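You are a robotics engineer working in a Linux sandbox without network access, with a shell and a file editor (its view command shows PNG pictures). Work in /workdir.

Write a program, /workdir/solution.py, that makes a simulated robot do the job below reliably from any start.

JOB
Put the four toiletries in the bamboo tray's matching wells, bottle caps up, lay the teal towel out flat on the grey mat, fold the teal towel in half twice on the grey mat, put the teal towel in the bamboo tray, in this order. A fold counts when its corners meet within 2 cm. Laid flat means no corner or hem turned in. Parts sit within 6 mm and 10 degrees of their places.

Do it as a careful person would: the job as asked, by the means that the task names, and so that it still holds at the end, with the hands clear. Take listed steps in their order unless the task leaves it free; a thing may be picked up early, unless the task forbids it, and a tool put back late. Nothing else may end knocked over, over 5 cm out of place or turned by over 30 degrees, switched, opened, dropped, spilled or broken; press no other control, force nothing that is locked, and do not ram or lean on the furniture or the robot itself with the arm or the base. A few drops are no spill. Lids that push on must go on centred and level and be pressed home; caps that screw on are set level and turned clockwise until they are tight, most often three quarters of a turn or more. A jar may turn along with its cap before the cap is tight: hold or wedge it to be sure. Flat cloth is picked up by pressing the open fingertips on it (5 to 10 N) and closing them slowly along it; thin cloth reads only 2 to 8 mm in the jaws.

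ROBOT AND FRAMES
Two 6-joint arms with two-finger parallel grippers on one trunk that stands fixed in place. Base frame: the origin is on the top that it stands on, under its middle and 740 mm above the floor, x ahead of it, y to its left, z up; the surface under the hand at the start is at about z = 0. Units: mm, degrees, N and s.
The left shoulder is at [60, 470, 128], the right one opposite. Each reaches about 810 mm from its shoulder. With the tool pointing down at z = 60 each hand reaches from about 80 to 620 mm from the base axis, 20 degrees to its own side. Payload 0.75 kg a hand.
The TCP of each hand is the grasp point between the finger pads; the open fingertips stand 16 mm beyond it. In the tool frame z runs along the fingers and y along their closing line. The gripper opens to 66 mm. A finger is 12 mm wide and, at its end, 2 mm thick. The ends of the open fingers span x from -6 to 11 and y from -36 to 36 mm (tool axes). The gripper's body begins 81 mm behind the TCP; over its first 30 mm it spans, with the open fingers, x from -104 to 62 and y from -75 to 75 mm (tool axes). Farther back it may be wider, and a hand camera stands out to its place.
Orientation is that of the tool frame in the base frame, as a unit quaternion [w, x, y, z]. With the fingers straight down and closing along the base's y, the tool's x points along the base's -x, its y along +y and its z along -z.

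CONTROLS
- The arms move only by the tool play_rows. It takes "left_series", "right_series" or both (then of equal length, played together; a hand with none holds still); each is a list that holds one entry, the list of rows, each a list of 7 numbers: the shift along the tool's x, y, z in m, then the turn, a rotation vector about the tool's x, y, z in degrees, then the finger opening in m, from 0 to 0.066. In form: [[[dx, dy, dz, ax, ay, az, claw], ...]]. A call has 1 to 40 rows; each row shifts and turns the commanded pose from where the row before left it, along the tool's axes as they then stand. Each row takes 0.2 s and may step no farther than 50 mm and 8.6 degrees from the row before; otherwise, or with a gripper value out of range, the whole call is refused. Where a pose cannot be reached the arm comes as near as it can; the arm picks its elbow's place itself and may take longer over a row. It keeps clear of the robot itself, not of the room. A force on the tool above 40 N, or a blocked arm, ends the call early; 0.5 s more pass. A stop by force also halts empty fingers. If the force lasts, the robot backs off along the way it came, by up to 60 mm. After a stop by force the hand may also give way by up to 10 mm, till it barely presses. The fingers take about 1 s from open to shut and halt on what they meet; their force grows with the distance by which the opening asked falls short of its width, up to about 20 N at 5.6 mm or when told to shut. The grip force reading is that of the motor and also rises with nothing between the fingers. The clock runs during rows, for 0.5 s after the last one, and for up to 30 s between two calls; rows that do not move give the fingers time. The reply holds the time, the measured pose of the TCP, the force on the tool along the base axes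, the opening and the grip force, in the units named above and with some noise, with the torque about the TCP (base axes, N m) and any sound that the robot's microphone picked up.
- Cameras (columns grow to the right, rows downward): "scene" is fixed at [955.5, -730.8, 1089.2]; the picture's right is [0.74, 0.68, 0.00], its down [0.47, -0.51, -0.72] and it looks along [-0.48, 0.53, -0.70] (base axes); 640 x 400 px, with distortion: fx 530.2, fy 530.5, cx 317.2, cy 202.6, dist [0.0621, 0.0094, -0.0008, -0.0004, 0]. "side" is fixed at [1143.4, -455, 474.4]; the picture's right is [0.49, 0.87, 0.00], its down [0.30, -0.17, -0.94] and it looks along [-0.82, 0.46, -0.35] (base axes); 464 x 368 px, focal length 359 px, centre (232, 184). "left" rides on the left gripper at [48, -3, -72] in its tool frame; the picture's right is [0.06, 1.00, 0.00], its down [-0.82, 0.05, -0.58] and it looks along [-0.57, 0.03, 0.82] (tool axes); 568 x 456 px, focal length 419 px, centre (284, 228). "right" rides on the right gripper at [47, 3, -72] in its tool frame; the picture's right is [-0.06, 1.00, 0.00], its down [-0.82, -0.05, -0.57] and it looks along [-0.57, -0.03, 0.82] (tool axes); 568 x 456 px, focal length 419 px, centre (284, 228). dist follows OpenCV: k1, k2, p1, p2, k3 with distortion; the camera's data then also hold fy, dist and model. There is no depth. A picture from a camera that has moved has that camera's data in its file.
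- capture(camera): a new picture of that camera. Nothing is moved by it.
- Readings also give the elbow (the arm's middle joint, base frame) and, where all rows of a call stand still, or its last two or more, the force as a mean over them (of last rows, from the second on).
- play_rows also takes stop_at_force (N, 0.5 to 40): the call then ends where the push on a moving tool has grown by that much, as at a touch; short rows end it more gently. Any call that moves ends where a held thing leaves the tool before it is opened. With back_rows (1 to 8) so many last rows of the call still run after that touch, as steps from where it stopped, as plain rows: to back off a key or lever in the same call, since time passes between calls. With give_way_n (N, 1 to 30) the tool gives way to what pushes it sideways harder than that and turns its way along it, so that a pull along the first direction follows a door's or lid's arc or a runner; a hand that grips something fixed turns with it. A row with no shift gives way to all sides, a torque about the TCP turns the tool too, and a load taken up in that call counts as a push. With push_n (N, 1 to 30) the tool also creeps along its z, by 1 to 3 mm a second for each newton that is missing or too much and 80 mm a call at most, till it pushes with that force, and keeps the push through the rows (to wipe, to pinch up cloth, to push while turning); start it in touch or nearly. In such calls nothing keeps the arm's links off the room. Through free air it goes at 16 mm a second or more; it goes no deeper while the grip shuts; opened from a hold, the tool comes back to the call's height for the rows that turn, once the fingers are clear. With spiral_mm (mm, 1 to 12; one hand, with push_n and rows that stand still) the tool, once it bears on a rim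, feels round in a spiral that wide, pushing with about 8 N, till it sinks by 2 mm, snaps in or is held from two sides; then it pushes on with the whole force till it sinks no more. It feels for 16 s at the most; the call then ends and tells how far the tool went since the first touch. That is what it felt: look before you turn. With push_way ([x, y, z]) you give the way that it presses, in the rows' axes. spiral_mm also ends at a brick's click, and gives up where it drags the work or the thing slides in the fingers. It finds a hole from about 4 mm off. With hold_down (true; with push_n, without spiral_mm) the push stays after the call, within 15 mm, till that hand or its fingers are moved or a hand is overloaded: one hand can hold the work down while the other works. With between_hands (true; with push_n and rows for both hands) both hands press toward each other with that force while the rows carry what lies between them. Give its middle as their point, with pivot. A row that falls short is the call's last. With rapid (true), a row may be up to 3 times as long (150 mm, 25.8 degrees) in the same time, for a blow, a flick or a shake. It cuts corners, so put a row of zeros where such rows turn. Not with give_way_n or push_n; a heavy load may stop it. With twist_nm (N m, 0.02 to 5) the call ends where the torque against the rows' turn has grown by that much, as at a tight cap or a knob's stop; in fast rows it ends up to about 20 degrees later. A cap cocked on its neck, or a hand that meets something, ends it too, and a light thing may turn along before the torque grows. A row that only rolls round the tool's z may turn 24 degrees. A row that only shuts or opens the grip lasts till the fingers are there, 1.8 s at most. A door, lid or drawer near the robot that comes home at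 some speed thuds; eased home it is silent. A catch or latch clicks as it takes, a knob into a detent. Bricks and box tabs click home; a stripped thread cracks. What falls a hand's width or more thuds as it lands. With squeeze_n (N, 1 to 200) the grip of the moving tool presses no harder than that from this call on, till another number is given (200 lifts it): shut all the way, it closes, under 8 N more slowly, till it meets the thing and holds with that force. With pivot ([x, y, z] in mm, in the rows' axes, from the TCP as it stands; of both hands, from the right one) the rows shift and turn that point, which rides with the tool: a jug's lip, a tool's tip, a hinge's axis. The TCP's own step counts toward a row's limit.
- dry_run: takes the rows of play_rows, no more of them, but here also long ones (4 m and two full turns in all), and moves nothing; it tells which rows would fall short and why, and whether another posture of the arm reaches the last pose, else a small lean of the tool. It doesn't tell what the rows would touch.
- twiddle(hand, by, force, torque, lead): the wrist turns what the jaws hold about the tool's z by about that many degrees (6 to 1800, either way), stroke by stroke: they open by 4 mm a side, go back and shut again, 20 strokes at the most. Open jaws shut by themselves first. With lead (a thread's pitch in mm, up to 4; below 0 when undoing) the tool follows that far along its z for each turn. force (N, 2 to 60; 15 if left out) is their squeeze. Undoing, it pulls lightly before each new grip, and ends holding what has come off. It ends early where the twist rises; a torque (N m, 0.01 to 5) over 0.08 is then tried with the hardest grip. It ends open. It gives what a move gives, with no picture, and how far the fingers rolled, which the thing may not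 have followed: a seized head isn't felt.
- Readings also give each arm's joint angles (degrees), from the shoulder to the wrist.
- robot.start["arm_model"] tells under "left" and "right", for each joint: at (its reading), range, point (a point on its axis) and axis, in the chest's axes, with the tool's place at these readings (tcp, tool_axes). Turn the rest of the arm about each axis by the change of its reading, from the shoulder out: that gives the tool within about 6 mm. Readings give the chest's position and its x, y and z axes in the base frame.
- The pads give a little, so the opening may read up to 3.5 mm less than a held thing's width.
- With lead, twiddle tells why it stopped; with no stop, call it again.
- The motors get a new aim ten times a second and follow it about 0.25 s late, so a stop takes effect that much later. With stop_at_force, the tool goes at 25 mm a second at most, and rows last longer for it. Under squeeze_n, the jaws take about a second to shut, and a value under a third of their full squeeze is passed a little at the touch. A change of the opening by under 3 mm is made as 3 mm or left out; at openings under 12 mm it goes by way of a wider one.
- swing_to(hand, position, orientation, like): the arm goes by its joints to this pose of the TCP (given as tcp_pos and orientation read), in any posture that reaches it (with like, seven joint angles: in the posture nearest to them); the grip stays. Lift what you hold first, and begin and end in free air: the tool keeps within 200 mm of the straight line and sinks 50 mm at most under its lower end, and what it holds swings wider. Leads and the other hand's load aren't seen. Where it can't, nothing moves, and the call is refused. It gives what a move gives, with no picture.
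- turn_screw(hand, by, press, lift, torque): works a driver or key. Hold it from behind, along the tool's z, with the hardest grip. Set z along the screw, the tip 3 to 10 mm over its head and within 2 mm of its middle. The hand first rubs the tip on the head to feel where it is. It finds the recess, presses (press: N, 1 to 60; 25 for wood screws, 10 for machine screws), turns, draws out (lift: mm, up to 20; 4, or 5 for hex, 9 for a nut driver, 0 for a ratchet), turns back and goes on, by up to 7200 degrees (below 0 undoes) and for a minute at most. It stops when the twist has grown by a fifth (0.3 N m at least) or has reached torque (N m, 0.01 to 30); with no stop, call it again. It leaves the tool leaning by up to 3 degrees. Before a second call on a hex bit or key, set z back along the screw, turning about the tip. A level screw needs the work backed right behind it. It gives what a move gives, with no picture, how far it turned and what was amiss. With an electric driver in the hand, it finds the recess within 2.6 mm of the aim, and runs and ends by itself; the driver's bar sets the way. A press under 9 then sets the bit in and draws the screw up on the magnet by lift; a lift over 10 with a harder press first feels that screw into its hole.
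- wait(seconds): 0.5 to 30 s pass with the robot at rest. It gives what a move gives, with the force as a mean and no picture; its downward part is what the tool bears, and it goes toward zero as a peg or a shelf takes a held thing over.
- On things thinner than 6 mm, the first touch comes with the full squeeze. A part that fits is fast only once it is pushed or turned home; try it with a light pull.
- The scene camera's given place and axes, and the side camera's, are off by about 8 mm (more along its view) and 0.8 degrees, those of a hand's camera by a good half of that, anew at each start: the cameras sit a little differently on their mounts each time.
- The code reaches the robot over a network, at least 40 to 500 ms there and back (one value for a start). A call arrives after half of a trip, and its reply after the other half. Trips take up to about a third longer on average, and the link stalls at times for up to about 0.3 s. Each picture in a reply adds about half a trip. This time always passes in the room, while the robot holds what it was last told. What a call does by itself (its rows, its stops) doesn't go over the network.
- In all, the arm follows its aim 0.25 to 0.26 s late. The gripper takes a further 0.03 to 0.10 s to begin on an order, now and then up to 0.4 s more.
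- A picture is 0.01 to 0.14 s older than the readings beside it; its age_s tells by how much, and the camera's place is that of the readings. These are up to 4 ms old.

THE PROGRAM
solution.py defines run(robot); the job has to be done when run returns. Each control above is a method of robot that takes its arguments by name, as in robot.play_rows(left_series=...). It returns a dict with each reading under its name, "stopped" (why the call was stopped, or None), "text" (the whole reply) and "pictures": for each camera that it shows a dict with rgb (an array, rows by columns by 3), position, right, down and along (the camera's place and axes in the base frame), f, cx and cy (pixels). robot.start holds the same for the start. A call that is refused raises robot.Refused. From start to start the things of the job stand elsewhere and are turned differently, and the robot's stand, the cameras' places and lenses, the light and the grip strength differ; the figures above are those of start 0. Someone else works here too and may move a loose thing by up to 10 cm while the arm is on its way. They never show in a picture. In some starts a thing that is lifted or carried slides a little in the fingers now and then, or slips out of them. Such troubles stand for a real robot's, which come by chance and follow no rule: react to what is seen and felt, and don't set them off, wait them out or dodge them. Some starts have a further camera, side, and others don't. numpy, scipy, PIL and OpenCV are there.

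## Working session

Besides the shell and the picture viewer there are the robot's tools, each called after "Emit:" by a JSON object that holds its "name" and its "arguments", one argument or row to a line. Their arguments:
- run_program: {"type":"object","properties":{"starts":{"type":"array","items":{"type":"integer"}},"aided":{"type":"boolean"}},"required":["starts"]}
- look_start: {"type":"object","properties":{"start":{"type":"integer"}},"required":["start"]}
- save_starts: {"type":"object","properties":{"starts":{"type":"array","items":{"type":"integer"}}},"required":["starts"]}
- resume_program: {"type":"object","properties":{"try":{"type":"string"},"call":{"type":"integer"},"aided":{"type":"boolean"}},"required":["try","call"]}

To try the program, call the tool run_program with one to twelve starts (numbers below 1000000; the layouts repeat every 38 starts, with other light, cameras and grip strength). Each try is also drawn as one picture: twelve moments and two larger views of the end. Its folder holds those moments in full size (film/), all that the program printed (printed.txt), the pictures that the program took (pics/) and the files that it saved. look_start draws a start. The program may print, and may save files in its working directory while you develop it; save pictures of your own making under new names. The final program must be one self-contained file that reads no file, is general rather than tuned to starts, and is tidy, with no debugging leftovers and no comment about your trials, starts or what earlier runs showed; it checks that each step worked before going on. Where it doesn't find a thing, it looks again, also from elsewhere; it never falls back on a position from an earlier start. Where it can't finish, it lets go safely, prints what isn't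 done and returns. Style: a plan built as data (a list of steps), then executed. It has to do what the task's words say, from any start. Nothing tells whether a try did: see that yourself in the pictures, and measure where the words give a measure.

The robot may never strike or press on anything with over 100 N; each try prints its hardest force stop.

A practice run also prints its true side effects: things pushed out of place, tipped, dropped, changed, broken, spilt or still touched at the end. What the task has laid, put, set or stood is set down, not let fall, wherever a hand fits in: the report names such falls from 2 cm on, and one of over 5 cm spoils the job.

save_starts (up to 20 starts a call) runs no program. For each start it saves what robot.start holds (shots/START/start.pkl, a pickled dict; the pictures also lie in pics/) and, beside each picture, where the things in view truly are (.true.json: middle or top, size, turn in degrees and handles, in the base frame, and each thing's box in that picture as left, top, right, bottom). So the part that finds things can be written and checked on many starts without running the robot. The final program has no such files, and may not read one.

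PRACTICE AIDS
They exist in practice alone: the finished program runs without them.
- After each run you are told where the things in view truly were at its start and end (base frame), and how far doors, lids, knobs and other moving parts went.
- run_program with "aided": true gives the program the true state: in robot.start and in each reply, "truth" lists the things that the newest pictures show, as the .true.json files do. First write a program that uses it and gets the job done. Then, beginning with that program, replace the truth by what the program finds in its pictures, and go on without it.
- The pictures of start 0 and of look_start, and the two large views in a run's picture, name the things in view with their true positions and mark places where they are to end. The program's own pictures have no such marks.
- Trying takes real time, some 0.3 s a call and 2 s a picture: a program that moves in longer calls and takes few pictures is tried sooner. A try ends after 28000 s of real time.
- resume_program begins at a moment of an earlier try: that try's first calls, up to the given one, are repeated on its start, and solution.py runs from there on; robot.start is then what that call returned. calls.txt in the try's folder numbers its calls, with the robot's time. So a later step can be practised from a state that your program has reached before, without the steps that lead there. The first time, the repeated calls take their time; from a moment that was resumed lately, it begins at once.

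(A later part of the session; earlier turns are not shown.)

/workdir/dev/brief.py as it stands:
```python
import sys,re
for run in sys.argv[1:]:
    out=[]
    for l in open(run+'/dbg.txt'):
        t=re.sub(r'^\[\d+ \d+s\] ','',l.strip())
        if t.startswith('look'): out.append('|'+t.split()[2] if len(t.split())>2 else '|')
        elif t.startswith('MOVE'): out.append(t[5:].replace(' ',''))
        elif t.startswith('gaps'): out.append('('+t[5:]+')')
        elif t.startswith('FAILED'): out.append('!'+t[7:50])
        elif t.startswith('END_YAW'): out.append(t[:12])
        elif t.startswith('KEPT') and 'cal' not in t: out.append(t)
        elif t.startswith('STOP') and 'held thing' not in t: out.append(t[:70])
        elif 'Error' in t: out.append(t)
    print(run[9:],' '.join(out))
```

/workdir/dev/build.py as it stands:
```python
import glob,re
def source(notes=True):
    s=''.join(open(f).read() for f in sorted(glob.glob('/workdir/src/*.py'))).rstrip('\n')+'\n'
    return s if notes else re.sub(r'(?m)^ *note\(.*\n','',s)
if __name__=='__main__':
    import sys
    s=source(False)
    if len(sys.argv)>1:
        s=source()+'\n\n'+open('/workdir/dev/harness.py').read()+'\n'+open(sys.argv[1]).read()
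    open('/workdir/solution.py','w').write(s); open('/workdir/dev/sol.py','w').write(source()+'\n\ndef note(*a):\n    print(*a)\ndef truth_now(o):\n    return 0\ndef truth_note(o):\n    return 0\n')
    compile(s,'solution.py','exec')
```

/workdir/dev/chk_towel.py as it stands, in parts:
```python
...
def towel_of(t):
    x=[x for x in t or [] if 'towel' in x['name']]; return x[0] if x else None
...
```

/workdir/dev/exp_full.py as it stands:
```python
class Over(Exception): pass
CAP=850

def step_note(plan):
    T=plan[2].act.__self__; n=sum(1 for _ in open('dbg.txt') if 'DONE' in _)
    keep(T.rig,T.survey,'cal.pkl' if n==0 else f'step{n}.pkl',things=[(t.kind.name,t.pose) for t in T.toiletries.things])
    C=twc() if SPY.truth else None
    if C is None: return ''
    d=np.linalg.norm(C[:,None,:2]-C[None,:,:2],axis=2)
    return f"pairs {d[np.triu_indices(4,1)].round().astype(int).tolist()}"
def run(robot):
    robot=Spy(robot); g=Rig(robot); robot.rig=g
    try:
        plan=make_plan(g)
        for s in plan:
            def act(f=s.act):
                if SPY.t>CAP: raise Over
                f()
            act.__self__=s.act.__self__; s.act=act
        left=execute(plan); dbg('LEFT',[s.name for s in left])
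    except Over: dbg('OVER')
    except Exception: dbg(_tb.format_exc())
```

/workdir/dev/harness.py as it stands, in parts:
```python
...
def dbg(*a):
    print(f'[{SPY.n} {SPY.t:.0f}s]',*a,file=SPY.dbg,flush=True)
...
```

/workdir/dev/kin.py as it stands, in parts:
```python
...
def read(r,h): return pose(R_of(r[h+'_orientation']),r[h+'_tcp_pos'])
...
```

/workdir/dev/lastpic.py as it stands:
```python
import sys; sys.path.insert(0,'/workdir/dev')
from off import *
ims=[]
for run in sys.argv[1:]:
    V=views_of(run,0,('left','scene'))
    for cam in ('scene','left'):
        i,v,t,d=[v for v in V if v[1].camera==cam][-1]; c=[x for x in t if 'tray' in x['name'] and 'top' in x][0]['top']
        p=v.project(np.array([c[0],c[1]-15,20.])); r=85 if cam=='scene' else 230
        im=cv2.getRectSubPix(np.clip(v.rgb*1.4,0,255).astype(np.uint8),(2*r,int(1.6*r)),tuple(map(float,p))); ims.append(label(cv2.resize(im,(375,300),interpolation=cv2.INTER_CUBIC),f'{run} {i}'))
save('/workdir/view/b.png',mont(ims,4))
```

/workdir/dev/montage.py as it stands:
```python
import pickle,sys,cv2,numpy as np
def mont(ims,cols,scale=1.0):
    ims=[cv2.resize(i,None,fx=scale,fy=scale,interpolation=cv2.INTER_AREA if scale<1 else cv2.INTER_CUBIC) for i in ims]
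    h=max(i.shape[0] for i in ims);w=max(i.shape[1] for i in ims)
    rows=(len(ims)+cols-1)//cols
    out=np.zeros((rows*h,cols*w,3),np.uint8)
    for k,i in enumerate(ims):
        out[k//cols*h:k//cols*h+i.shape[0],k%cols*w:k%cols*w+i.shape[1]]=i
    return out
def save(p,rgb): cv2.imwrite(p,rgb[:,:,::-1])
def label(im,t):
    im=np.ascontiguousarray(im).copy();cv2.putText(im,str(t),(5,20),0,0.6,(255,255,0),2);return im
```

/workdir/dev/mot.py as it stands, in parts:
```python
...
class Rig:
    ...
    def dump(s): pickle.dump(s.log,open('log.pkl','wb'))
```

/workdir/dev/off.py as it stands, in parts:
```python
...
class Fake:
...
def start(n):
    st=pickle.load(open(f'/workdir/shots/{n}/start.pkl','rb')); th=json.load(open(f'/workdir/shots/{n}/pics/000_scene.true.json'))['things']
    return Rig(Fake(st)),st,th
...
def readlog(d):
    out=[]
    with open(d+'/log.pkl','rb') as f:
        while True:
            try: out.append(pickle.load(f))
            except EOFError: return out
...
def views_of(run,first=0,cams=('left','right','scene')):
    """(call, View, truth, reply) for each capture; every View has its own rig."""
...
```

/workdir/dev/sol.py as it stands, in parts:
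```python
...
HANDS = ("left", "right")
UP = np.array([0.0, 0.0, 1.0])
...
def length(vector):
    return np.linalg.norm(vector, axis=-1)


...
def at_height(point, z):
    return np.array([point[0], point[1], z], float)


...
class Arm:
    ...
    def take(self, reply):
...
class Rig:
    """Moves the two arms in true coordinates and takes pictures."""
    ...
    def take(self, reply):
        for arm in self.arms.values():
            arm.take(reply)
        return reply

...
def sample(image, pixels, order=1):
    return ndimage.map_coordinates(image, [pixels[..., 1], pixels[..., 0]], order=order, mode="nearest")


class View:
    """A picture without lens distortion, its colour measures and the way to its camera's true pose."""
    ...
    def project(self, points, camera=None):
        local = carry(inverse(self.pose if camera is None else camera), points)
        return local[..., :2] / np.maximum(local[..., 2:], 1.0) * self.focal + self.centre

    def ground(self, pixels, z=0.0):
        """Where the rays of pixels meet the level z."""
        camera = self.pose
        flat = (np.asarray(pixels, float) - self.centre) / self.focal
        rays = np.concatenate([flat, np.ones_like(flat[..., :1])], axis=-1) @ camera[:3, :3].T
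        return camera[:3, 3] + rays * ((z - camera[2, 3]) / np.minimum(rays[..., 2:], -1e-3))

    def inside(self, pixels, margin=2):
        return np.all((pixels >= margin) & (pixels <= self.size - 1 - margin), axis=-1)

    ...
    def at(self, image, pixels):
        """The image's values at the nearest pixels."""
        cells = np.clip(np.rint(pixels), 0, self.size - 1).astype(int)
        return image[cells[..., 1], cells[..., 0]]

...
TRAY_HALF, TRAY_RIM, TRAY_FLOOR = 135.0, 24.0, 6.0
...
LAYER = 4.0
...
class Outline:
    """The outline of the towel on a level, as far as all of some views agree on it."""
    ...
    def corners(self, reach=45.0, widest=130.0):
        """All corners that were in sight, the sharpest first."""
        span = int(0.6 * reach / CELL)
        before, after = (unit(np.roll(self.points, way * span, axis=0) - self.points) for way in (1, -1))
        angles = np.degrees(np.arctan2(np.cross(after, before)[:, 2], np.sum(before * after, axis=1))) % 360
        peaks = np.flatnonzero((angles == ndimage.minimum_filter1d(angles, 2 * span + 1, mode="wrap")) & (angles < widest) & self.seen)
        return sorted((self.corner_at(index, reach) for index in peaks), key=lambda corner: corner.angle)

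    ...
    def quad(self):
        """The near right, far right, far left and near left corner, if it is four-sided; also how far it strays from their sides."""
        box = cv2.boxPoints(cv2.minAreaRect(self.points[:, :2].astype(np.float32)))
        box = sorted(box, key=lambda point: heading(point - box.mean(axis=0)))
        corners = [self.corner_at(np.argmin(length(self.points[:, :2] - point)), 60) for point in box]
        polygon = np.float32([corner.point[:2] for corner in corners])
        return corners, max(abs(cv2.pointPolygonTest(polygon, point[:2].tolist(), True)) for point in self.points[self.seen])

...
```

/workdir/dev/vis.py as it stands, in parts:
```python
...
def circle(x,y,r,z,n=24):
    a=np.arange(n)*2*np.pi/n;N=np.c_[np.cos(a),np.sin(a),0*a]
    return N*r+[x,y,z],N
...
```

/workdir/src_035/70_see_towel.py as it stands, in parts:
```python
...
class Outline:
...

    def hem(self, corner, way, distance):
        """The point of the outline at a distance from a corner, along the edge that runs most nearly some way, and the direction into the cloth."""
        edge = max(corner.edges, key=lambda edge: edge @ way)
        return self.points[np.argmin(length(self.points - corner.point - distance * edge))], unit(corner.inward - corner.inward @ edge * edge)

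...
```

```bash
cd /workdir; tail -3 runs/038_start30/dbg.txt | cut -c1-200; python3 dev/lastpic.py 037_start30 038_start30; python3 dev/brief.py runs/035_*
```

```text
[142 237s] look open 0.25 top 42.0 own [[290, 274, 9], [292, 272, 14], [289, 278, 20], [298, 276, 33]] seen [(294, 285, 90), (489, 297, 93), (477, 427, 94), (300, 413, 95)]
[144 239s] oblong? [136.2 203.5 145.4 183.4] 3.94 [89, 87, 97, 95] [3.8 4.8 1.4 2.1] 0.23
[144 239s] [3, 4, 8, 7, 7, 9] [ 2.2  0.7 21. ] [[-96.0, -68.0, 0.0], [108.0, -62.0, 0.0], [91.0, 82.0, 0.0], [-91.0, 68.0, 0.0]]
start50 |0.32 draw STOP stopped in row 4 (right hand): the force on the tool passed its l !stopped in row 4 (right hand): the force on |0.33 draw (4.1) !stopped in row 18 (right hand): the held th |0.32 draw (9.8) |0.33 draw (5.4) |0.4 spread-1[38,26] (6.8 3.7) |0.55 draw (7.9) !the fingers hold more than one layer |0.56 draw (4.3) |0.39 spread1[27,27] (4.6 4.2) |0.46 spread-1[26,26] (4.1 4.3) |0.66 spread1[27,25] (4.1 4.0) |0.99 (4.3 4.1) |0.51 (9.1) |0.48 |0.27 |0.27 (11.8) |0.26
start51 |0.33 draw (4.4) |0.51 diagonal (4.0 4.4) |0.59 spread-1[26,38] (4.0 7.0) |0.82 spread1[27,52] (4.2 4.2) |0.81 spread-1[27,47] (4.2 6.4) |0.82 draw (4.0) |0.55 draw !stopped in row 3 (right hand): the held thi |0.55 draw (5.6) |0.44 draw (5.0) |0.36 draw !stopped in row 3 (right hand): the held thi |0.36 draw (6.2) |0.37 draw (4.4) |0.51 spread1[27,27] (4.2 4.6) |0.98 (4.0 4.4) |0.51
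start52 |0.33 draw (10.4) !the fingers hold more than one layer |0.36 draw (3.7) |0.61 diagonal (4.1 7.4) |0.54 spread-1[38,26] (5.2 4.1) |0.52 draw (3.3) |0.52 diagonal (4.1 8.1) |0.46 spread-1[27,38] (4.4 7.0) |0.86 spread1[27,26] (4.8 3.3) |1.0 (4.1 3.7) |0.51 (4.8) |0.48 |0.27 |0.27 (11.5) |0.25 fetch (9.6) |0.19 draw (10.0) !the fingers hold more than one layer |0.21 draw (4.4) |0.44 spread1[27,38] (3.7 5.5) |0.86 spread-1[27,27] (5.2 4.1) |1.0
start53 |0.32 draw (4.2) |0.49 diagonal (3.8 4.5) |0.59 spread-1[27,38] (4.2 6.3) |0.86 spread1[26,53] (4.2 4.2) |0.84 spread-1[26,27] (4.2 9.1) |1.0 (4.2 8.8) |0.51 (6.6) |0.49 |0.26 |0.26 (11.5) |0.24 fetch (4.9) |0.19 draw (11.2) !the fingers hold more than one layer |0.2 draw (8.0) !the fingers hold more than one layer |0.2 draw STOP stopped in row 7 (right hand): the force on the tool passed its l !stopped in row 7 (right hand): the force on |0.2 draw (5.6) |0.51 spread1[27,38] (4.2 4.2) |0.74 spread-1[26,27] (4.2 4.2) |1.0 (4.2 4.2) |0.52
start54 |0.32 draw (4.2) |0.54 diagonal (7.6 4.4) |0.59 spread-1[26,38] (4.2 6.3) |0.84 spread1[27,27] (4.2 4.2) |1.0 (4.2 4.2) |0.51 (9.7) |0.51 |0.27 |0.27 (11.1) |0.23 fetch (7.1) |0.3 draw (3.1) |0.44 diagonal (5.2 7.1) |0.55 spread-1[38,27] (6.9 4.2) |0.76 spread-1[52,27] (6.7 4.2) |0.8 draw (4.2) |0.85 spread1[27,27] (3.1 4.2) |0.99 (4.2 4.2) |0.51 (6.5) |0.49 |0.26
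start55 |0.36 draw (4.0) |0.52 diagonal (4.0 4.3) |0.49 spread-1[27,38] (4.0 5.0) |0.78 spread-1[27,52] (4.0 4.0) |1.0 (4.0 4.3) |0.51 (6.6) |0.5 |0.26 |0.26 (11.6) |0.25
start56 |0.33 draw (4.2) |0.47 diagonal (7.8 3.6) |0.58 draw (4.8) |0.29 draw (8.0) !the fingers hold more than one layer |0.29 draw (3.8) |0.41 draw (7.2) !the fingers hold more than one layer |0.4 spread1[25,26] (3.6 8.0) |0.57 draw (4.2) |0.54 diagonal (4.4 3.4) |0.57 spread-1[38,27] (3.6 3.6) |0.96 spread-1[27,27] (4.2 4.0) |0.99 (4.2 4.0) |0.51 (7.2) |0.48 |0.26 |0.26 (11.8) |0.24 fetch (4.4) |0.2 draw (4.0) |0.46 draw (3.6) |0.63 diagonal (4.0 4.2) |0.59
start57 |0.33 draw (13.7) !the fingers hold more than one layer |0.34 draw (4.7) |0.52 draw (4.5) |0.51 diagonal (3.8 4.3) |0.58 spread-1[25,38] (4.0 4.5) |0.87 spread1[27,26] (4.3 4.1) |0.98 (4.3 4.3) |0.52 (10.3) |0.5 |0.26 |0.26 (11.7) |0.23 fetch (4.7) |0.3 draw (4.0) |0.47 spread-1[38,26] (8.3 3.4) |0.64 spread1[26,27] (4.3 4.3) |1.0 (4.3 4.3) |0.5 (6.3) |0.5 |0.26 |0.26 (11.9) |0.24 fetch (4.3) |0.24
start58 |0.31 draw (4.8) |0.58 diagonal (3.9 4.2) |0.57 spread-1[27,38] (4.2 7.8) |0.8 spread-1[26,27] (4.2 4.5) |0.98 (4.2 3.3) |0.51 (4.8) |0.49 |0.26 |0.26 (12.3) |0.24 fetch (6.6) |0.2 draw (10.5) !the fingers hold more than one layer |0.22 draw (4.2) |0.35 draw !stopped in row 3 (right hand): the held thi |0.36 draw (9.3) !the fingers hold more than one layer |0.37 draw (7.8) |0.47 spread-1[27,38] (4.2 4.5) |0.5 draw (10.8) !the fingers hold more than one layer |0.51
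start59 |0.31 draw (4.2) |0.49 diagonal (4.2 4.4) |0.5 spread-1[26,38] (4.2 6.7) |0.87 spread-1[26,27] (4.2 7.8) |0.96 spread-1[26,26] (4.2 8.2) |1.0 (4.0 4.0) |0.51 (7.0) |0.49 |0.27 |0.27 (10.8) |0.23 fetch (4.2) |0.27 draw (4.4) |0.37 draw (3.4) |0.45 draw (3.6) |0.44 spread-1[27,38] (4.0 8.0) |0.5 spread1[26,38] (4.2 3.6) |0.73 spread-1[27,45] (4.0 4.6) |0.92 spread-1[26,26] (4.2 4.0) |0.98
start60 |0.31 draw (4.8) |0.53 diagonal (4.3 4.3) |0.58 spread-1[27,38] (4.2 5.3) |0.85 spread-1[27,51] (4.3 4.6) |0.99 (4.2 4.1) |0.51 (6.5) |0.49 |0.26 |0.26 (12.6) |0.25
start61 |0.34 draw STOP stopped in row 4 (right hand): the force on the tool passed its l !stopped in row 4 (right hand): the force on |0.34 draw (3.8) |0.49 diagonal (4.2 8.4) |0.49 draw (4.2) |0.47 diagonal (4.2 8.4) |0.48 spread-1[27,38] (4.2 6.8) |0.8 spread-1[27,52] (4.2 4.2) |0.93 spread-1[27,28] (4.2 5.3) |1.0 spread1[27,24] (3.8 4.6) |0.98 (3.4 6.5) |0.5 (9.1) |0.49 |0.26 |0.26 (11.8) |0.24 fetch (5.7) |0.25 draw (16.3) !the fingers hold more than one layer |0.26 draw (8.4) !the fingers hold more than one layer |0.25 draw (16.3) |0.34 draw (4.6) |0.42
```

View /workdir/view/b.png

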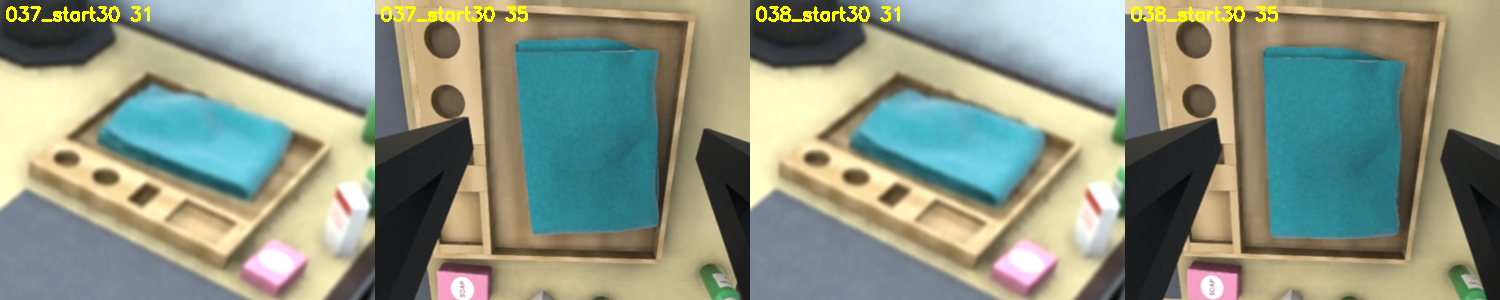

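```bash
cd /workdir && for s in 50 52 61 55; do echo == $s; awk '/DONE lay the towel/{if(!d){p=1;print prev2; print prev}d=1} p{print} /DONE fold the towel in half again/{p=0} {prev2=prev;prev=$0}' runs/035_start$s/dbg.txt | grep -v "KEPT\|shut\|pressed" | cut -c1-210; done
```

```text
== 50
[301 549s] oblong? [419.3 283.5 411.1 280.9] 6.92 [90, 90, 88, 90] [1.5 1.8 3.6 1.6] 0.99
[301 549s] DONE lay the towel out flat on the mat pairs [282, 499, 411, 418, 506, 285]
[301 549s] oblong? [419.1 284.8 411.5 285.2] 9.17 [91, 86, 86, 90] [2.8 1.3 4.7 3.8] 0.99
[301 549s] oblong? [419.3 283.5 411.1 280.9] 6.92 [90, 90, 88, 90] [1.5 1.8 3.6 1.6] 0.99
[301 549s] pinch left [501. 157.   1.] [ 0.  0. -1.] 180 right [ 503. -214.    1.] [ 0.  0. -1.] 0
[309 565s] gaps 4.3 4.1
[311 568s] near left [251.9 183.9] [244.9 182. ] [[325, 171, 99], [249, 181, 3], [249, -237, 3], [326, -229, 76]]
[312 568s] near right [ 251.5 -234.1] [ 251.5 -234.1] [[325, 171, 99], [249, 181, 3], [249, -237, 3], [326, -229, 76]]
[314 571s] held [[269, 178, 45], [247, 181, 3], [249, -237, 3], [287, -228, 25]] [272.5 166.6  21. ] [ 280.3 -207.    20.4]
[319 580s] caught? right 0.01
[321 580s] look open 0.51 top 25.0 own [[235, 181, 5], [247, 181, 3], [249, -237, 3], [239, -227, 13]] seen [(231, 187, 81), (371, -231, 86), (241, -227, 88), (375, 178, 90)]
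[321 580s] oblong? [413.8 128.4 402.9 138.4] 8.96 [85, 88, 86, 82] [8.2 6.4 6.2 6.5] 0.49
[321 580s] DONE fold the towel in half pairs [12, 418, 408, 418, 408, 14]
[321 580s] oblong? [409.8 141.  408.  142.8] 6.28 [87, 87, 88, 88] [5.7 7.1 5.1 7.6] 0.5
[321 580s] oblong? [413.8 128.4 402.9 138.4] 8.96 [85, 88, 86, 82] [8.2 6.4 6.2 6.5] 0.49
[321 580s] pinch right [ 316. -213.    2.] [-0.   0.1 -1. ] 0
[328 593s] gaps 9.1
[333 599s] look open 0.48 top 53.0 own [[231, 44, 5], [243, 45, 3], [260, -370, 21], [252, -363, 32]] seen [(228, 46, 82), (367, 44, 84)]
[337 609s] held [[231, 45, 5], [243, 45, 3], [242, -17, 46], [229, 4, 56]] [298.3  15.9  29.3] [228.3  47.8   0. ]
[342 616s] caught? right 0.02
[344 616s] look open 0.27 top 42.0 own [[231, 45, 6], [243, 45, 3], [230, 38, 26], [224, 43, 13]] seen [(223, 45, 82), (366, 44, 84), (240, -161, 89), (374, -145, 99)]
[344 616s] oblong? [204.  146.8 191.6 147.8] 8.68 [86, 93, 88, 88] [2.7 9.1 6.2 2.8] 0.26
[344 616s] DONE fold the towel in half again pairs [12, 7, 7, 15, 19, 8]
== 52
[285 544s] oblong? [417.9 284.9 415.7 287. ] 5.12 [93, 90, 86, 91] [1.1 4.4 3.4 2.1] 1.01
[285 544s] DONE lay the towel out flat on the mat pairs [284, 506, 409, 419, 499, 286]
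[285 544s] oblong? [416.7 287.3 414.3 287.5] 7.29 [93, 91, 85, 90] [1.9 4.3 4.9 2.5] 1.01
[285 544s] oblong? [417.9 284.9 415.7 287. ] 5.12 [93, 90, 86, 91] [1.1 4.4 3.4 2.1] 1.01
[285 544s] pinch left [508. 160.   1.] [ 0.  0. -1.] 180 right [ 503. -216.    1.] [ 0.  0. -1.] 0
[293 563s] gaps 4.1 3.7
[295 566s] near left [253.7 181.7] [255.1 183.2] [[324, 182, 74], [255, 182, 3], [249, -236, 3], [319, -219, 94]]
[296 566s] near right [ 250.1 -236.3] [ 246.  -232.3] [[324, 182, 74], [255, 182, 3], [249, -236, 3], [319, -219, 94]]
[298 569s] held [[287, 184, 25], [255, 182, 3], [249, -236, 3], [267, -218, 43]] [284.1 166.7  21.5] [ 274.7 -206.4   21.8]
[305 578s] look open 0.51 top 22.0 own [[256, 184, 17], [255, 182, 3], [249, -236, 3], [245, -227, 9]] seen [(398, 177, 89), (382, -238, 91), (257, 187, 93), (247, -232, 94)]
[305 578s] oblong? [419.6 136.3 416.1 143.5] 9.71 [93, 88, 90, 92] [1.  2.5 3.2 3.9] 0.51
[305 578s] DONE fold the towel in half pairs [2, 420, 411, 418, 409, 10]
[305 578s] oblong? [418.9 137.5 416.6 142.9] 9.53 [93, 91, 87, 92] [2.2 2.9 4.  3.6] 0.51
[305 578s] oblong? [419.6 136.3 416.1 143.5] 9.71 [93, 88, 90, 92] [1.  2.5 3.2 3.9] 0.51
[305 578s] pinch right [ 316. -217.    2.] [ 0.   0.1 -1. ] 0
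[309 589s] STOP stopped in row 1 (right hand): the held thing left the tool; the commanded pose is now the measured one
[312 594s] STOP stopped in row 3 (right hand): the held thing left the tool; the commanded pose is now the measured one
[314 596s] gaps 4.8
[319 602s] look open 0.48 top 47.0 own [[242, 31, 18], [240, 32, 3], [267, -375, 31], [261, -377, 35]] seen [(383, 30, 88), (241, 31, 97)]
[323 613s] held [[242, 31, 18], [240, 31, 3], [258, -11, 54], [249, -13, 63]] [309.   -2.   30.2] [239.8  32.    0. ]
[330 621s] look open 0.27 top 45.0 own [[240, 31, 11], [240, 31, 3], [252, 17, 27], [243, 41, 21]] seen [(234, -177, 85), (383, 30, 88), (249, 36, 96), (376, -172, 97)]
[330 621s] oblong? [213.8 146.2 201.3 137.6] 7.92 [87, 95, 92, 95] [3.9 3.1 5.2 7.3] 0.26
[330 621s] DONE fold the towel in half again pairs [0, 18, 10, 18, 10, 26]
== 61
[297 542s] oblong? [421.3 274.1 411.7 285.7] 11.29 [91, 93, 87, 90] [1.5 6.1 4.7 2. ] 1.0
[297 542s] DONE lay the towel out flat on the mat pairs [286, 502, 409, 419, 501, 281]
[297 542s] oblong? [420.9 282.6 414.5 290.4] 8.11 [90, 92, 85, 89] [2.  5.6 5.9 3. ] 1.01
[297 542s] oblong? [421.3 274.1 411.7 285.7] 11.29 [91, 93, 87, 90] [1.5 6.1 4.7 2. ] 1.0
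[297 542s] pinch left [557. 100.   1.] [-0.  -0.3 -0.9] 180 right [ 548. -271.    1.] [ 0.  0. -1.] 0
[301 553s] STOP stopped in row 4 (left hand): the held thing left the tool; the commanded pose is now the measured one
[307 566s] gaps 3.4 6.5
[309 569s] near left [303.7 121. ] [297. 118.] [[370, 107, 95], [296, 119, 3], [301, -299, 3], [375, -287, 73]]
[310 569s] near right [ 306.4 -297. ] [ 301.4 -298.9] [[370, 107, 95], [296, 119, 3], [301, -299, 3], [375, -288, 73]]
[312 573s] held [[317, 110, 43], [296, 119, 3], [301, -299, 3], [331, -291, 27]] [325.5 101.9  21.3] [ 329.4 -273.6   23.3]
[319 581s] look open 0.5 top 22.0 own [[296, 116, 9], [296, 119, 3], [301, -299, 3], [282, -290, 3]] seen [(429, -298, 90), (433, 120, 93), (299, 120, 95), (283, -291, 97)]
[319 581s] oblong? [414.5 145.4 414.8 137.3] 7.97 [88, 86, 91, 94] [5.5 6.4 3.4 1.4] 0.5
[319 581s] DONE fold the towel in half pairs [3, 415, 406, 418, 409, 21]
[319 581s] oblong? [410.5 140.9 418.4 143.7] 7.17 [93, 89, 87, 93] [6.1 3.3 5.  2.3] 0.51
[319 581s] oblong? [414.5 145.4 414.8 137.3] 7.97 [88, 86, 91, 94] [5.5 6.4 3.4 1.4] 0.5
[319 581s] pinch right [ 350. -280.    2.] [ 0.   0.1 -1. ] 0
[325 598s] gaps 9.1
[330 603s] look open 0.49 top 45.0 own [[285, 36, 9], [285, 38, 3], [306, -367, 25], [287, -367, 32]] seen [(288, 38, 94), (421, 38, 95), (393, -378, 110)]
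[334 614s] held [[285, 36, 9], [285, 38, 3], [315, -20, 34], [292, -13, 50]] [355.8   4.3  30. ] [286.7  38.    0. ]
[341 620s] look open 0.26 top 45.0 own [[285, 36, 9], [285, 38, 3], [307, 38, 25], [289, 45, 21]] seen [(284, -167, 88), (428, 38, 91), (290, 43, 96), (424, -166, 100)]
[341 620s] oblong? [205.8 150.3 201.9 138. ] 8.12 [90, 90, 94, 93] [3.5 4.8 7.1 6. ] 0.26
[341 620s] DONE fold the towel in half again pairs [2, 22, 10, 22, 8, 19]
== 55
[198 336s] oblong? [415.2 287.3 416.3 284.7] 7.77 [89, 91, 90, 88] [3.5 1.8 2.7 1.8] 1.0
[198 336s] DONE lay the towel out flat on the mat pairs [284, 505, 412, 417, 501, 286]
[198 336s] oblong? [415.5 286.1 417.  283.3] 7.12 [89, 94, 90, 90] [3.9 1.3 3.4 2.2] 1.01
[198 336s] oblong? [415.2 287.3 416.3 284.7] 7.77 [89, 91, 90, 88] [3.5 1.8 2.7 1.8] 1.0
[198 336s] pinch left [548.  96.   1.] [-0.  -0.3 -0.9] 180 right [ 539. -280.    1.] [ 0.  0. -1.] 0
[206 358s] gaps 4.0 4.3
[208 361s] near left [296.4 126. ] [295.4 124.8] [[295, 127, 4], [365, 123, 78], [357, -286, 78], [283, -290, 3]]
[209 361s] near right [ 283.  -291.8] [ 278.4 -291.5] [[295, 127, 4], [365, 123, 78], [357, -286, 78], [283, -290, 3]]
[211 364s] held [[294, 127, 4], [323, 126, 28], [309, -286, 25], [282, -291, 3]] [323.4 108.2  22.1] [ 306.4 -267.4   20.6]
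[218 372s] look open 0.51 top 22.0 own [[294, 127, 3], [295, 128, 18], [280, -283, 20], [283, -291, 4]] seen [(437, 124, 85), (281, -292, 86), (295, 129, 93), (413, -291, 97)]
[218 372s] oblong? [420.4 130.9 417.5 142.1] 7.73 [92, 98, 86, 93] [2.5 3.3 3.2 2.6] 0.51
[218 372s] DONE fold the towel in half pairs [1, 410, 418, 411, 419, 9]
[218 372s] oblong? [421.3 136.8 418.3 141. ] 6.03 [88, 91, 88, 90] [5.6 4.  1.4 4. ] 0.5
[218 372s] oblong? [420.4 130.9 417.5 142.1] 7.73 [92, 98, 86, 93] [2.5 3.3 3.2 2.6] 0.51
[218 372s] pinch right [ 350. -276.    2.] [ 0.   0.1 -1. ] 0
[224 384s] gaps 6.6
[229 389s] look open 0.5 top 54.0 own [[289, 40, 3], [290, 40, 18], [277, -362, 43], [295, -375, 8]] seen [(433, 33, 88), (291, 38, 95)]
[233 399s] held [[289, 40, 3], [289, 40, 15], [287, 34, 37], [300, -25, 26]] [358.3   4.6  28.1] [289.9  38.8   0. ]
[240 406s] look open 0.26 top 39.0 own [[289, 40, 3], [289, 41, 9], [284, 41, 14], [290, 35, 26]] seen [(434, 37, 86), (282, -166, 90), (288, 38, 90), (422, -157, 98)]
[240 406s] oblong? [208.4 146.  193.2 145.5] 7.34 [90, 100, 89, 93] [3.2 3.7 7.4 1.2] 0.26
[240 406s] DONE fold the towel in half again pairs [1, 5, 5, 5, 6, 8]
```

```bash
cd /workdir && cat dev/heldpics.py dev/chk_towel.py
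```

```text
import sys; sys.path.insert(0,'/workdir/dev')
from off import *
ims=[]
for a in sys.argv[1:]:
    run,c=a.split(':'); c=int(c); V=[v for v in views_of(run,c-9) if v[0]<=c and v[1].camera=='scene']
    tray=pickle.load(open(f'/workdir/runs/{run}/cal.pkl','rb'))['tray']
    row=[]
    for i,v,t,d in [V[0],V[-1]]:
        p=v.project(np.array([tray[0]-30,tray[1]+10,40.])); r=60
        im=cv2.getRectSubPix(np.clip(d['pictures']['scene']['rgb']*1.3,0,255).astype(np.uint8),(2*r,int(1.6*r)),tuple(map(float,p))); row.append(cv2.resize(im,(400,320),interpolation=cv2.INTER_CUBIC))
    ims.append(label(np.hstack(row[-2:]),a[4:]))
save('/workdir/view/b.png',mont(ims,2))
import sys,time; sys.path.insert(0,'/workdir/dev')
from off import *
def towel_of(t):
    x=[x for x in t or [] if 'towel' in x['name']]; return x[0] if x else None
def groups(run,first=0):
    out=[]
    for v in views_of(run,first):
        if out and v[0]-out[-1][-1][0]<=2 and np.allclose(v[1].rig.arms['left'].joints,out[-1][-1][1].rig.arms['left'].joints) and np.allclose(v[1].rig.arms['right'].joints,out[-1][-1][1].rig.arms['right'].joints): out[-1].append(v)
        else: out.append([v])
    return out
LO,HI=np.array([100,-620]),np.array([680,520])
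def top(views,o=None,t=None,txt='',lo=LO,hi=HI,step=2.0,z=2):
    ims=[]
    for v in views:
        ims.append(np.stack([v.top_view(np.where(v.fingers,np.nan,v.rgb[...,k]),lo,hi,step,z) for k in range(3)],-1))
    im=ims[0]
    for m in ims[1:]: im=np.where(np.isnan(im),m,im)
    im=np.ascontiguousarray(np.clip(np.nan_to_num(im)*1.3,0,255).astype(np.uint8)[::-1,::-1])
    def px(p): return (int(round(im.shape[1]-1-(p[1]-lo[1])/step)),int(round(im.shape[0]-1-(p[0]-lo[0])/step)))
    if o is not None:
        for p,s in zip(o.points,o.seen): cv2.circle(im,px(p),0,(255,255,0) if s else (255,0,255),-1)
        for c in o.corners():
            cv2.line(im,px(c.point),px(c.point+37*c.inward),(255,255,255) if c.square else (255,128,0),1)
    if t:
        for k,p in enumerate(t['own_corners']): cv2.circle(im,px(p),2,(255,0,0),-1); cv2.putText(im,str(k),px(p),0,0.45,(255,60,60),1)
    return label(im,txt)
if __name__=='__main__':
    ims=[]
    for run in sys.argv[1:]:
        for G in groups(run):
            if not any(v[1].camera=='scene' for v in G): continue
            vs=sorted([v[1] for v in G],key=lambda v:v.camera!='scene'); t=[towel_of(v[2]) for v in G if towel_of(v[2])]; t=t[0] if t else None
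            if not t or t['top_z']>90: continue
            t0=time.time(); o=Outline(vs); q,fl=o.quad()
            print(run,G[0][0],len(vs),'open',t['lies_open'],'area',round(o.open,3),'stray',round(fl,1),[(round(c.angle),round(c.blunt,1),round(min(length(np.array(t['own_corners'])[:,:2]-c.point[:2])))) for c in q],round(time.time()-t0,2))
            ims.append(top(vs,o,t,f'{run[:3]} {G[0][0]}',hi=np.array([640,300])))
    save('/workdir/view/a.png',mont(ims[:15],3,1.0))
```

```bash
cd /workdir && cat > dev/cornerpics.py <<'E'
import sys; sys.path.insert(0,'/workdir/dev')
from chk_towel import *
ims=[]
for a in sys.argv[1:]:
    run,c=a.split(':'); c=int(c); V=[v for v in views_of(run,c-2) if v[0]<=c]
    t=towel_of(V[0][2]); C=np.array(t['own_corners'])
    for i,v,_,d in V:
        if v.camera=='scene': continue
        P=C[C[:,1]>C[:,1].mean()] if v.camera=='left' else C[C[:,1]<C[:,1].mean()]
        if np.ptp(C[:,1])<100: P=C
        p=v.project(P.mean(0)+[30,0,0]); r=100
        im=cv2.getRectSubPix(np.clip(d['pictures'][v.camera]['rgb']*1.4,0,255).astype(np.uint8),(2*r,int(1.6*r)),tuple(map(float,p))); im=cv2.resize(im,(375,300),interpolation=cv2.INTER_CUBIC)
        for q in (v.project(P)-p+[r,.8*r])*375/(2*r): cv2.circle(im,tuple(q.round().astype(int).tolist()),2,(255,0,0),-1)
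        ims.append(label(im,f'{a[4:]} {v.camera}'))
save('/workdir/view/b.png',mont(ims,4))
E
python3 dev/cornerpics.py 035_start50:321 035_start52:305 035_start61:319 035_start55:218 035_start54:444 035_start56:347 035_start59:243 035_start53:441
```

```text
(no output)
```

View /workdir/view/b.png

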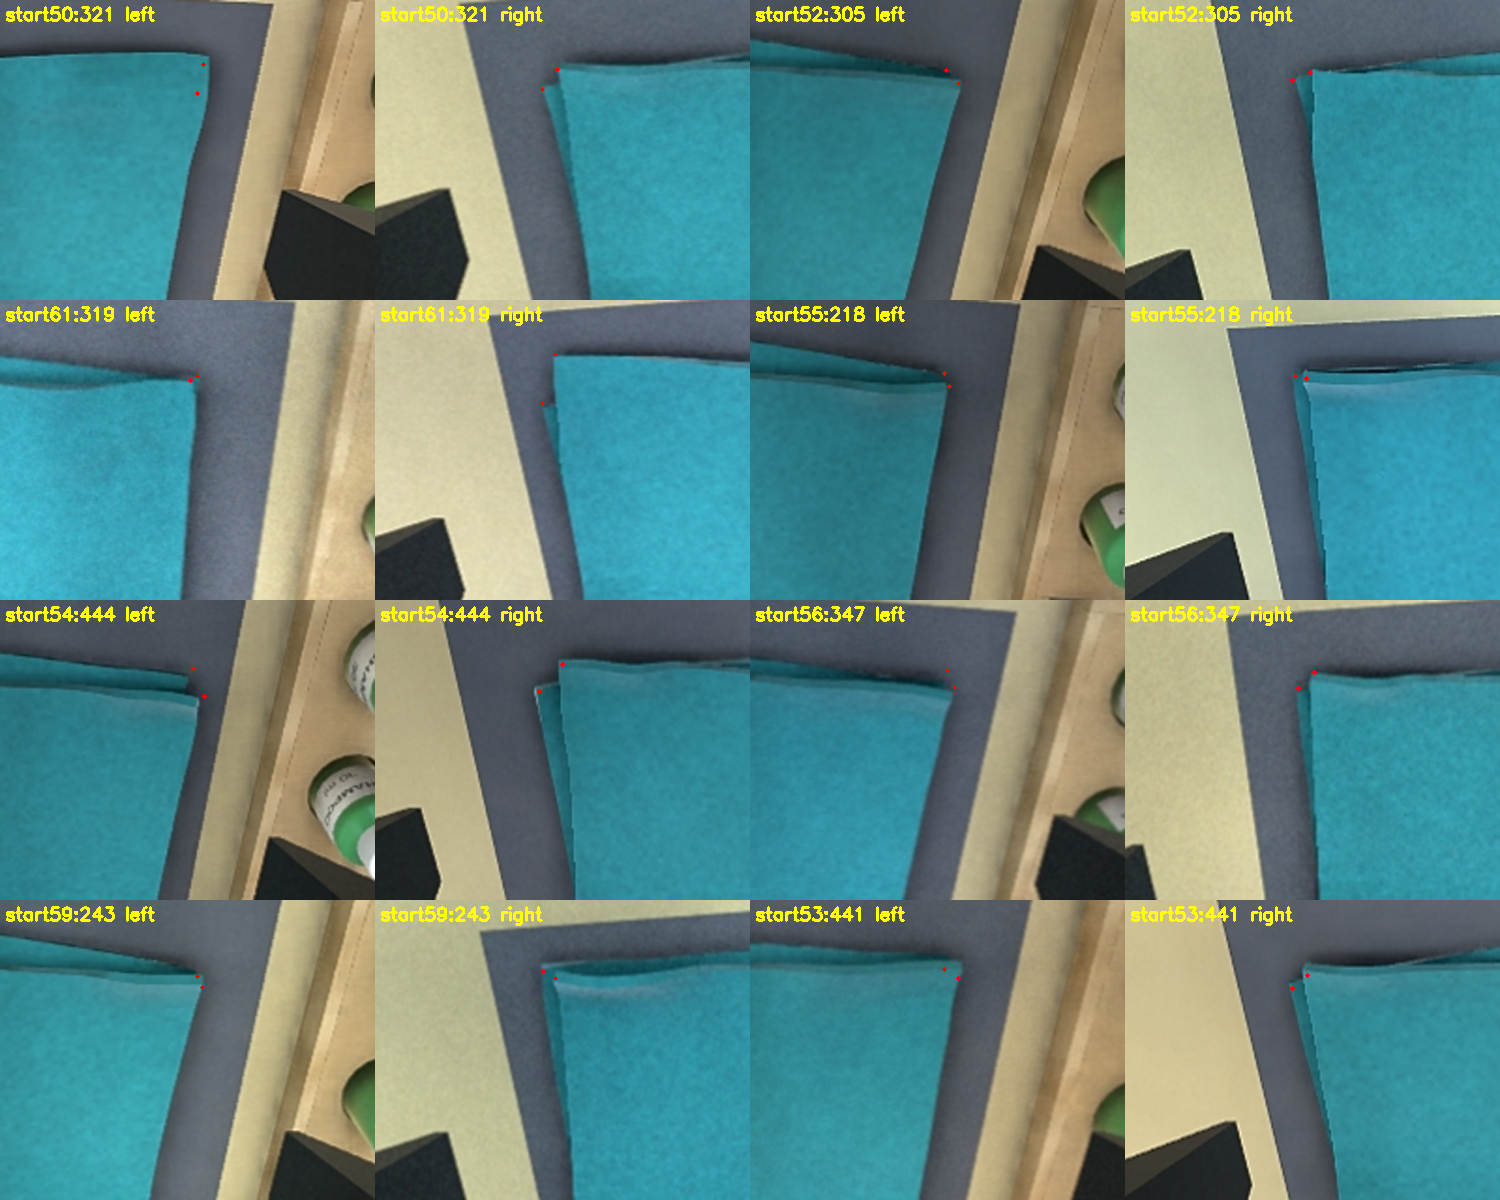

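```bash
cd /workdir && cat > dev/mk_corners.py <<'E'
"""Collects the looks after folds and packs, with the identity of the corners."""
import sys,re; sys.path.insert(0,'/workdir/dev')
from chk_towel import *
def own(l): return np.array(eval(l.split('own ')[1].split(' seen')[0]))
out=[]
for run in sys.argv[1:]:
    L=open(run+'/dbg.txt').read().split('\n'); V=None; order=None
    for i,l in enumerate(L):
        if '] held [[' not in l: continue
        back=next(x for x in L[i::-1] if '] pinch' in x); kind='F1' if 'left' in back and 'right' in back else 'F2' if 'right' in back else 'P'
        j=next((k for k in range(i,len(L)) if '] look' in L[k]),None)
        if j is None: continue
        call=int(L[j].split()[0][1:]); C=own(L[j]); info={}
        if kind=='F1':
            nl=[x for x in L[i-6:i] if '] near' in x]; mid=np.array(eval('[['+nl[0].split('[[')[1])); up=mid[:,2]>30; left=mid[:,1]>mid[:,1].mean()
            try: order=[int(np.flatnonzero(m)[0]) for m in (~up&left,up&left,up&~left,~up&~left)]
            except IndexError: order=None; continue
            info['found']=[np.array(re.findall(r'-?\d+\.\d*',x.split('[[')[0].split('] near')[1])[2:4],float) for x in nl]
        elif kind=='F2': info['found']=np.array(re.findall(r'-?\d+\.\d*',l.split(']]')[1])[3:5],float)
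        if order is None: continue
        if V is None: V=views_of(run,100)
        vs=[v[1] for v in V if call-2<=v[0]<=call+(2 if kind=='P' else 0)]
        for v in vs: v.rig.robot=None
        gap=next(x for x in L[i::-1] if '] gaps' in x).split('gaps ')[1]
        d=dict(run=run[5:],call=call,kind=kind,C=C[order].astype(float),gap=gap,views=vs,**info)
        pickle.dump(d,open(f'/tmp/corners/{run[5:]}_{call}_{kind}.pkl','wb'))
E
mkdir -p /tmp/corners; time python3 dev/mk_corners.py runs/033_* runs/034_* runs/035_* 2>&1 | tail -3; ls /tmp/corners | sed 's/.*_//' | sort | uniq -c; du -sh /tmp/corners
```

```text
Shell command timed out.
Tool interaction exceeded 880.0 seconds.
```

```bash

```

```text
(no output)
```

```bash
cd /workdir; pkill -f mk_corners; free -m | head -2; ls /tmp/corners | wc -l; du -sh /tmp/corners; ls -la runs/033_start25/log.pkl
```

```text
               total        used        free      shared  buff/cache   available
Mem:            3984         381        2954          13         884        3602
45
1.4G	/tmp/corners
-rw-r--r-- 1 agent agent 223518264 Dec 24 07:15 runs/033_start25/log.pkl
```

```bash
cd /workdir && rm -rf /tmp/corners && mkdir -p /tmp/corners && python3 - <<'E'
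p='dev/mk_corners.py'; s=open(p).read()
s=s.replace("if V is None: V=views_of(run,100)","if V is None: V=readlog(run)")
s=s.replace('''        vs=[v[1] for v in V if call-2<=v[0]<=call+(2 if kind=='P' else 0)]
        for v in vs: v.rig.robot=None
''','''        vs=[]
        for k in range(call-2,min(len(V),call+(3 if kind=='P' else 1))):
            if V[k][0]=='capture': vs.append((V[k][1]['camera'],V[k][2],next({a:b for a,b in x[2].items() if a!='pictures'} for x in V[k::-1] if 'left_orientation' in x[2])))
        st=dict(V[0][2]); st['pictures']={h:{a:b for a,b in st['pictures'][h].items() if a!='rgb'} for h in HANDS}; info['start']=st
''')
open(p,'w').write(s)
E
cat >> dev/off.py <<'E'
def load_corner(f):
    d=pickle.load(open(f,'rb')); vs=[]
    for cam,r,last in d['views']:
        g=Rig(Fake(d['start'])); g.take(last)
        for h in HANDS: g.arms[h].errors=r['state']['errors'][h]
        g.scene_error=r['state']['scene']; vs.append(View(g,cam,r['pictures'][cam]))
    d['views']=vs; return d
E
time timeout 500 python3 dev/mk_corners.py runs/033_* runs/034_* runs/035_* 2>&1 | tail -3; ls /tmp/corners | sed 's/.*_//' | sort | uniq -c; du -sh /tmp/corners
```

```text
     54 F1.pkl
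     50 F2.pkl
     37 P.pkl
327M	/tmp/corners
real	0m6.760s
user	0m1.976s
sys	0m2.159s
```

```bash
cd /workdir && cat > dev/chk_top.py <<'E'
import sys; sys.path.insert(0,'/workdir/dev')
from off import *
sol.note=lambda *a:0
def cases(kind):
    for f in sorted(glob.glob(f'/tmp/corners/*_{kind}.pkl')):
        d=load_corner(f); z={'F1':LAYER,'F2':2*LAYER,'P':TRAY_FLOOR+2*LAYER}[kind]
        o=Outline(d['views'],z); Q=o.quad()[0]; C=d['C']
        if kind=='F1': yield d,o,Q[3],'left',C[1],C[:2]; yield d,o,Q[0],'right',C[2],C[2:]
        elif kind=='F2': yield d,o,Q[3],'left',C[3],C
        else: yield d,o,Q[0],'left',C[3],C
def patch(d,corner,hand,z,lo=-15,hi=45,step=0.5):
    v=[v for v in d['views'] if v.camera==hand][-1]; s=np.arange(lo,hi,step); e=corner.edges
    grid=corner.point+s[:,None,None]*e[0]+s[None,:,None]*e[1]+UP*z
    return np.stack([sample(v.rgb[...,k],v.project(grid)) for k in range(3)],-1),v,lambda p:(np.linalg.lstsq(e.T,at_height(p,0)-corner.point,rcond=None)[0]-lo)[::-1]/step
if __name__=='__main__':
    kind=sys.argv[1]; ims=[]
    for d,o,c,hand,T,C in cases(kind):
        z={'F1':12,'F2':25,'P':30}[kind]; im,v,px=patch(d,c,hand,z,step=0.4); im=np.ascontiguousarray(np.clip(im*1.4,0,255).astype(np.uint8))
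        for p in C: cv2.circle(im,tuple(px(v.ground(v.project(p),z)).round().astype(int).tolist()),2,(255,0,0) if np.allclose(p,T) else (255,255,0),-1)
        if len(sys.argv)>2: cv2.circle(im,tuple(px(o.top_corner(c,z)).round().astype(int).tolist()),4,(255,255,255),1)
        ims.append(label(im,f"{d['run'][1:3]}_{d['run'][9:]} {d['call']}"))
    save('/workdir/view/b.png',mont(ims[:70],10))
E
timeout 500 python3 dev/chk_top.py F2
```

```text
(no output)
```

View /workdir/view/b.png

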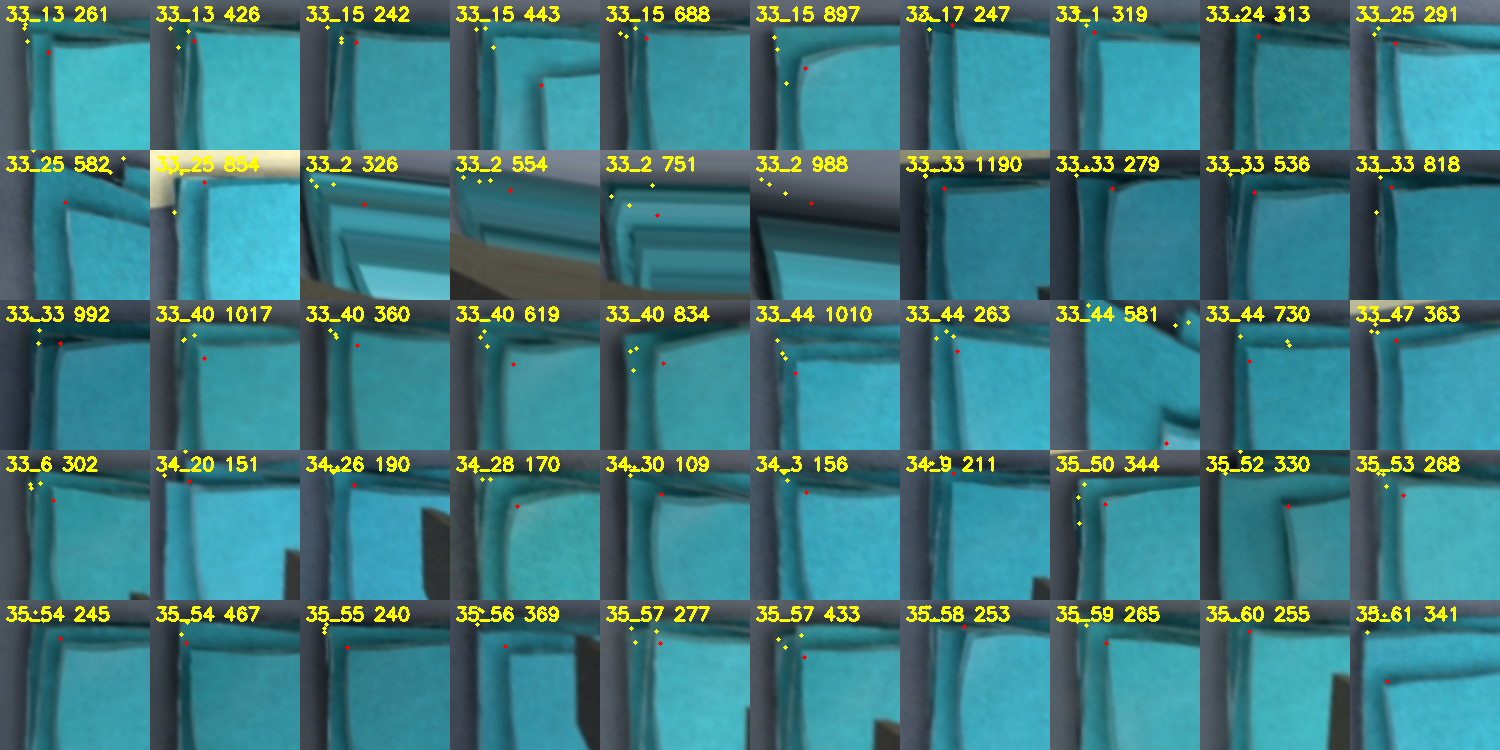

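```bash
cd /workdir && python3 - <<'E'
p='src/70_see_towel.py'; s=open(p).read()
s=s.replace('''    def hem(self, corner, way, distance):''','''    def top_corner(self, corner, z):
        """Where the uppermost layer ends at a corner of the outline: the innermost place from which two shadowed edges start."""
        steps = np.arange(-20.0, 66.0)
        grid = corner.point + steps[:, None, None] * corner.edges[0] + steps[None, :, None] * corner.edges[1] + UP * z
        view, shade = max(self.shades, key=lambda pair: np.sum(pair[0].inside(pair[0].project(grid)) & ~pair[0].at(pair[0].fingers, pair[0].project(grid))))
        patch = np.nan_to_num(sample(np.log(np.maximum(view.rgb[..., 1] - view.rgb[..., 0], 0) + 20), view.project(grid)))
        edges = []
        for axis in (0, 1):
            rise = ndimage.maximum_filter1d(np.clip(np.roll(patch, -2, axis) - np.roll(patch, 2, axis), 0, CLIP), 3, axis)
            edges.append(np.roll(ndimage.uniform_filter1d(rise, RUN, 1 - axis), -RUN // 2 - 2, 1 - axis)[4:60, 4:60])
        strength = np.minimum(*edges)
        peaks = np.argwhere((strength == ndimage.maximum_filter(strength, 5)) & (strength >= min(THR, strength.max())))
        return at_height(grid[4:, 4:][tuple(max(peaks, key=sum))], 0)

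    def hem(self, corner, way, distance):''')
open(p,'w').write(s)
E
python3 dev/build.py dev/exp_full.py; cat > dev/chk_top2.py <<'E'
from chk_top import *
D={k:list(cases(k)) for k in sys.argv[1:]}
for kind,cs in D.items():
  z={'F1':12,'F2':25,'P':30}[kind]
  for sol.CLIP,sol.RUN,sol.THR in itertools.product((.12,.2),(12,20),(.05,.07,.09,.11)):
    E=np.array([(o.top_corner(c,z)-T)[:2] for d,o,c,h,T,C in cs]); e=length(E)
    print(kind,sol.CLIP,sol.RUN,sol.THR,'median',np.median(E,0),'|e|',np.percentile(e,[50,80,90,95,100]),(e>8).sum(),len(e))
E
timeout 550 python3 dev/chk_top2.py F2
```

```text
F2 0.12 12 0.05 median [-0.77 -4.68] |e| [27.28 36.65 39.24 41.37 49.77] 36 50
F2 0.12 12 0.07 median [ 0.68 -3.31] |e| [ 4.9   7.21 14.07 30.64 43.05] 9 50
F2 0.12 12 0.09 median [ 2.65 -3.21] |e| [4.86 6.99 7.59 8.99 9.42] 5 50
F2 0.12 12 0.11 median [ 2.22 -3.21] |e| [4.81 6.79 7.39 8.51 9.42] 4 50
F2 0.12 20 0.05 median [ 1.43 -3.38] |e| [ 5.68 16.82 27.05 34.82 42.63] 15 50
F2 0.12 20 0.07 median [ 1.77 -3.17] |e| [ 4.76  6.82  8.02  8.98 25.07] 5 50
F2 0.12 20 0.09 median [ 1.77 -3.16] |e| [ 4.76  6.82  7.44  8.48 42.36] 4 50
F2 0.12 20 0.11 median [ 1.77 -3.16] |e| [ 4.76  6.82  7.44  8.48 45.62] 4 50
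F2 0.2 12 0.05 median [-1.31 -5.76] |e| [27.38 35.49 39.19 39.89 49.34] 37 50
F2 0.2 12 0.07 median [-0.36 -3.37] |e| [ 5.2  26.93 34.93 37.72 43.05] 18 50
F2 0.2 12 0.09 median [ 0.93 -3.06] |e| [ 4.52  6.3   8.21  8.79 36.25] 6 50
F2 0.2 12 0.11 median [ 1.28 -2.88] |e| [4.43 5.72 7.01 8.   8.62] 3 50
F2 0.2 20 0.05 median [-0.06 -3.39] |e| [ 5.95 27.73 33.42 35.26 42.63] 23 50
F2 0.2 20 0.07 median [ 0.31 -3.06] |e| [ 4.69  6.05  8.24 20.2  34.48] 6 50
F2 0.2 20 0.09 median [ 0.99 -2.78] |e| [ 4.43  5.56  6.4   7.68 34.48] 3 50
F2 0.2 20 0.11 median [ 1.48 -2.78] |e| [4.43 5.55 6.22 6.79 8.62] 2 50
```

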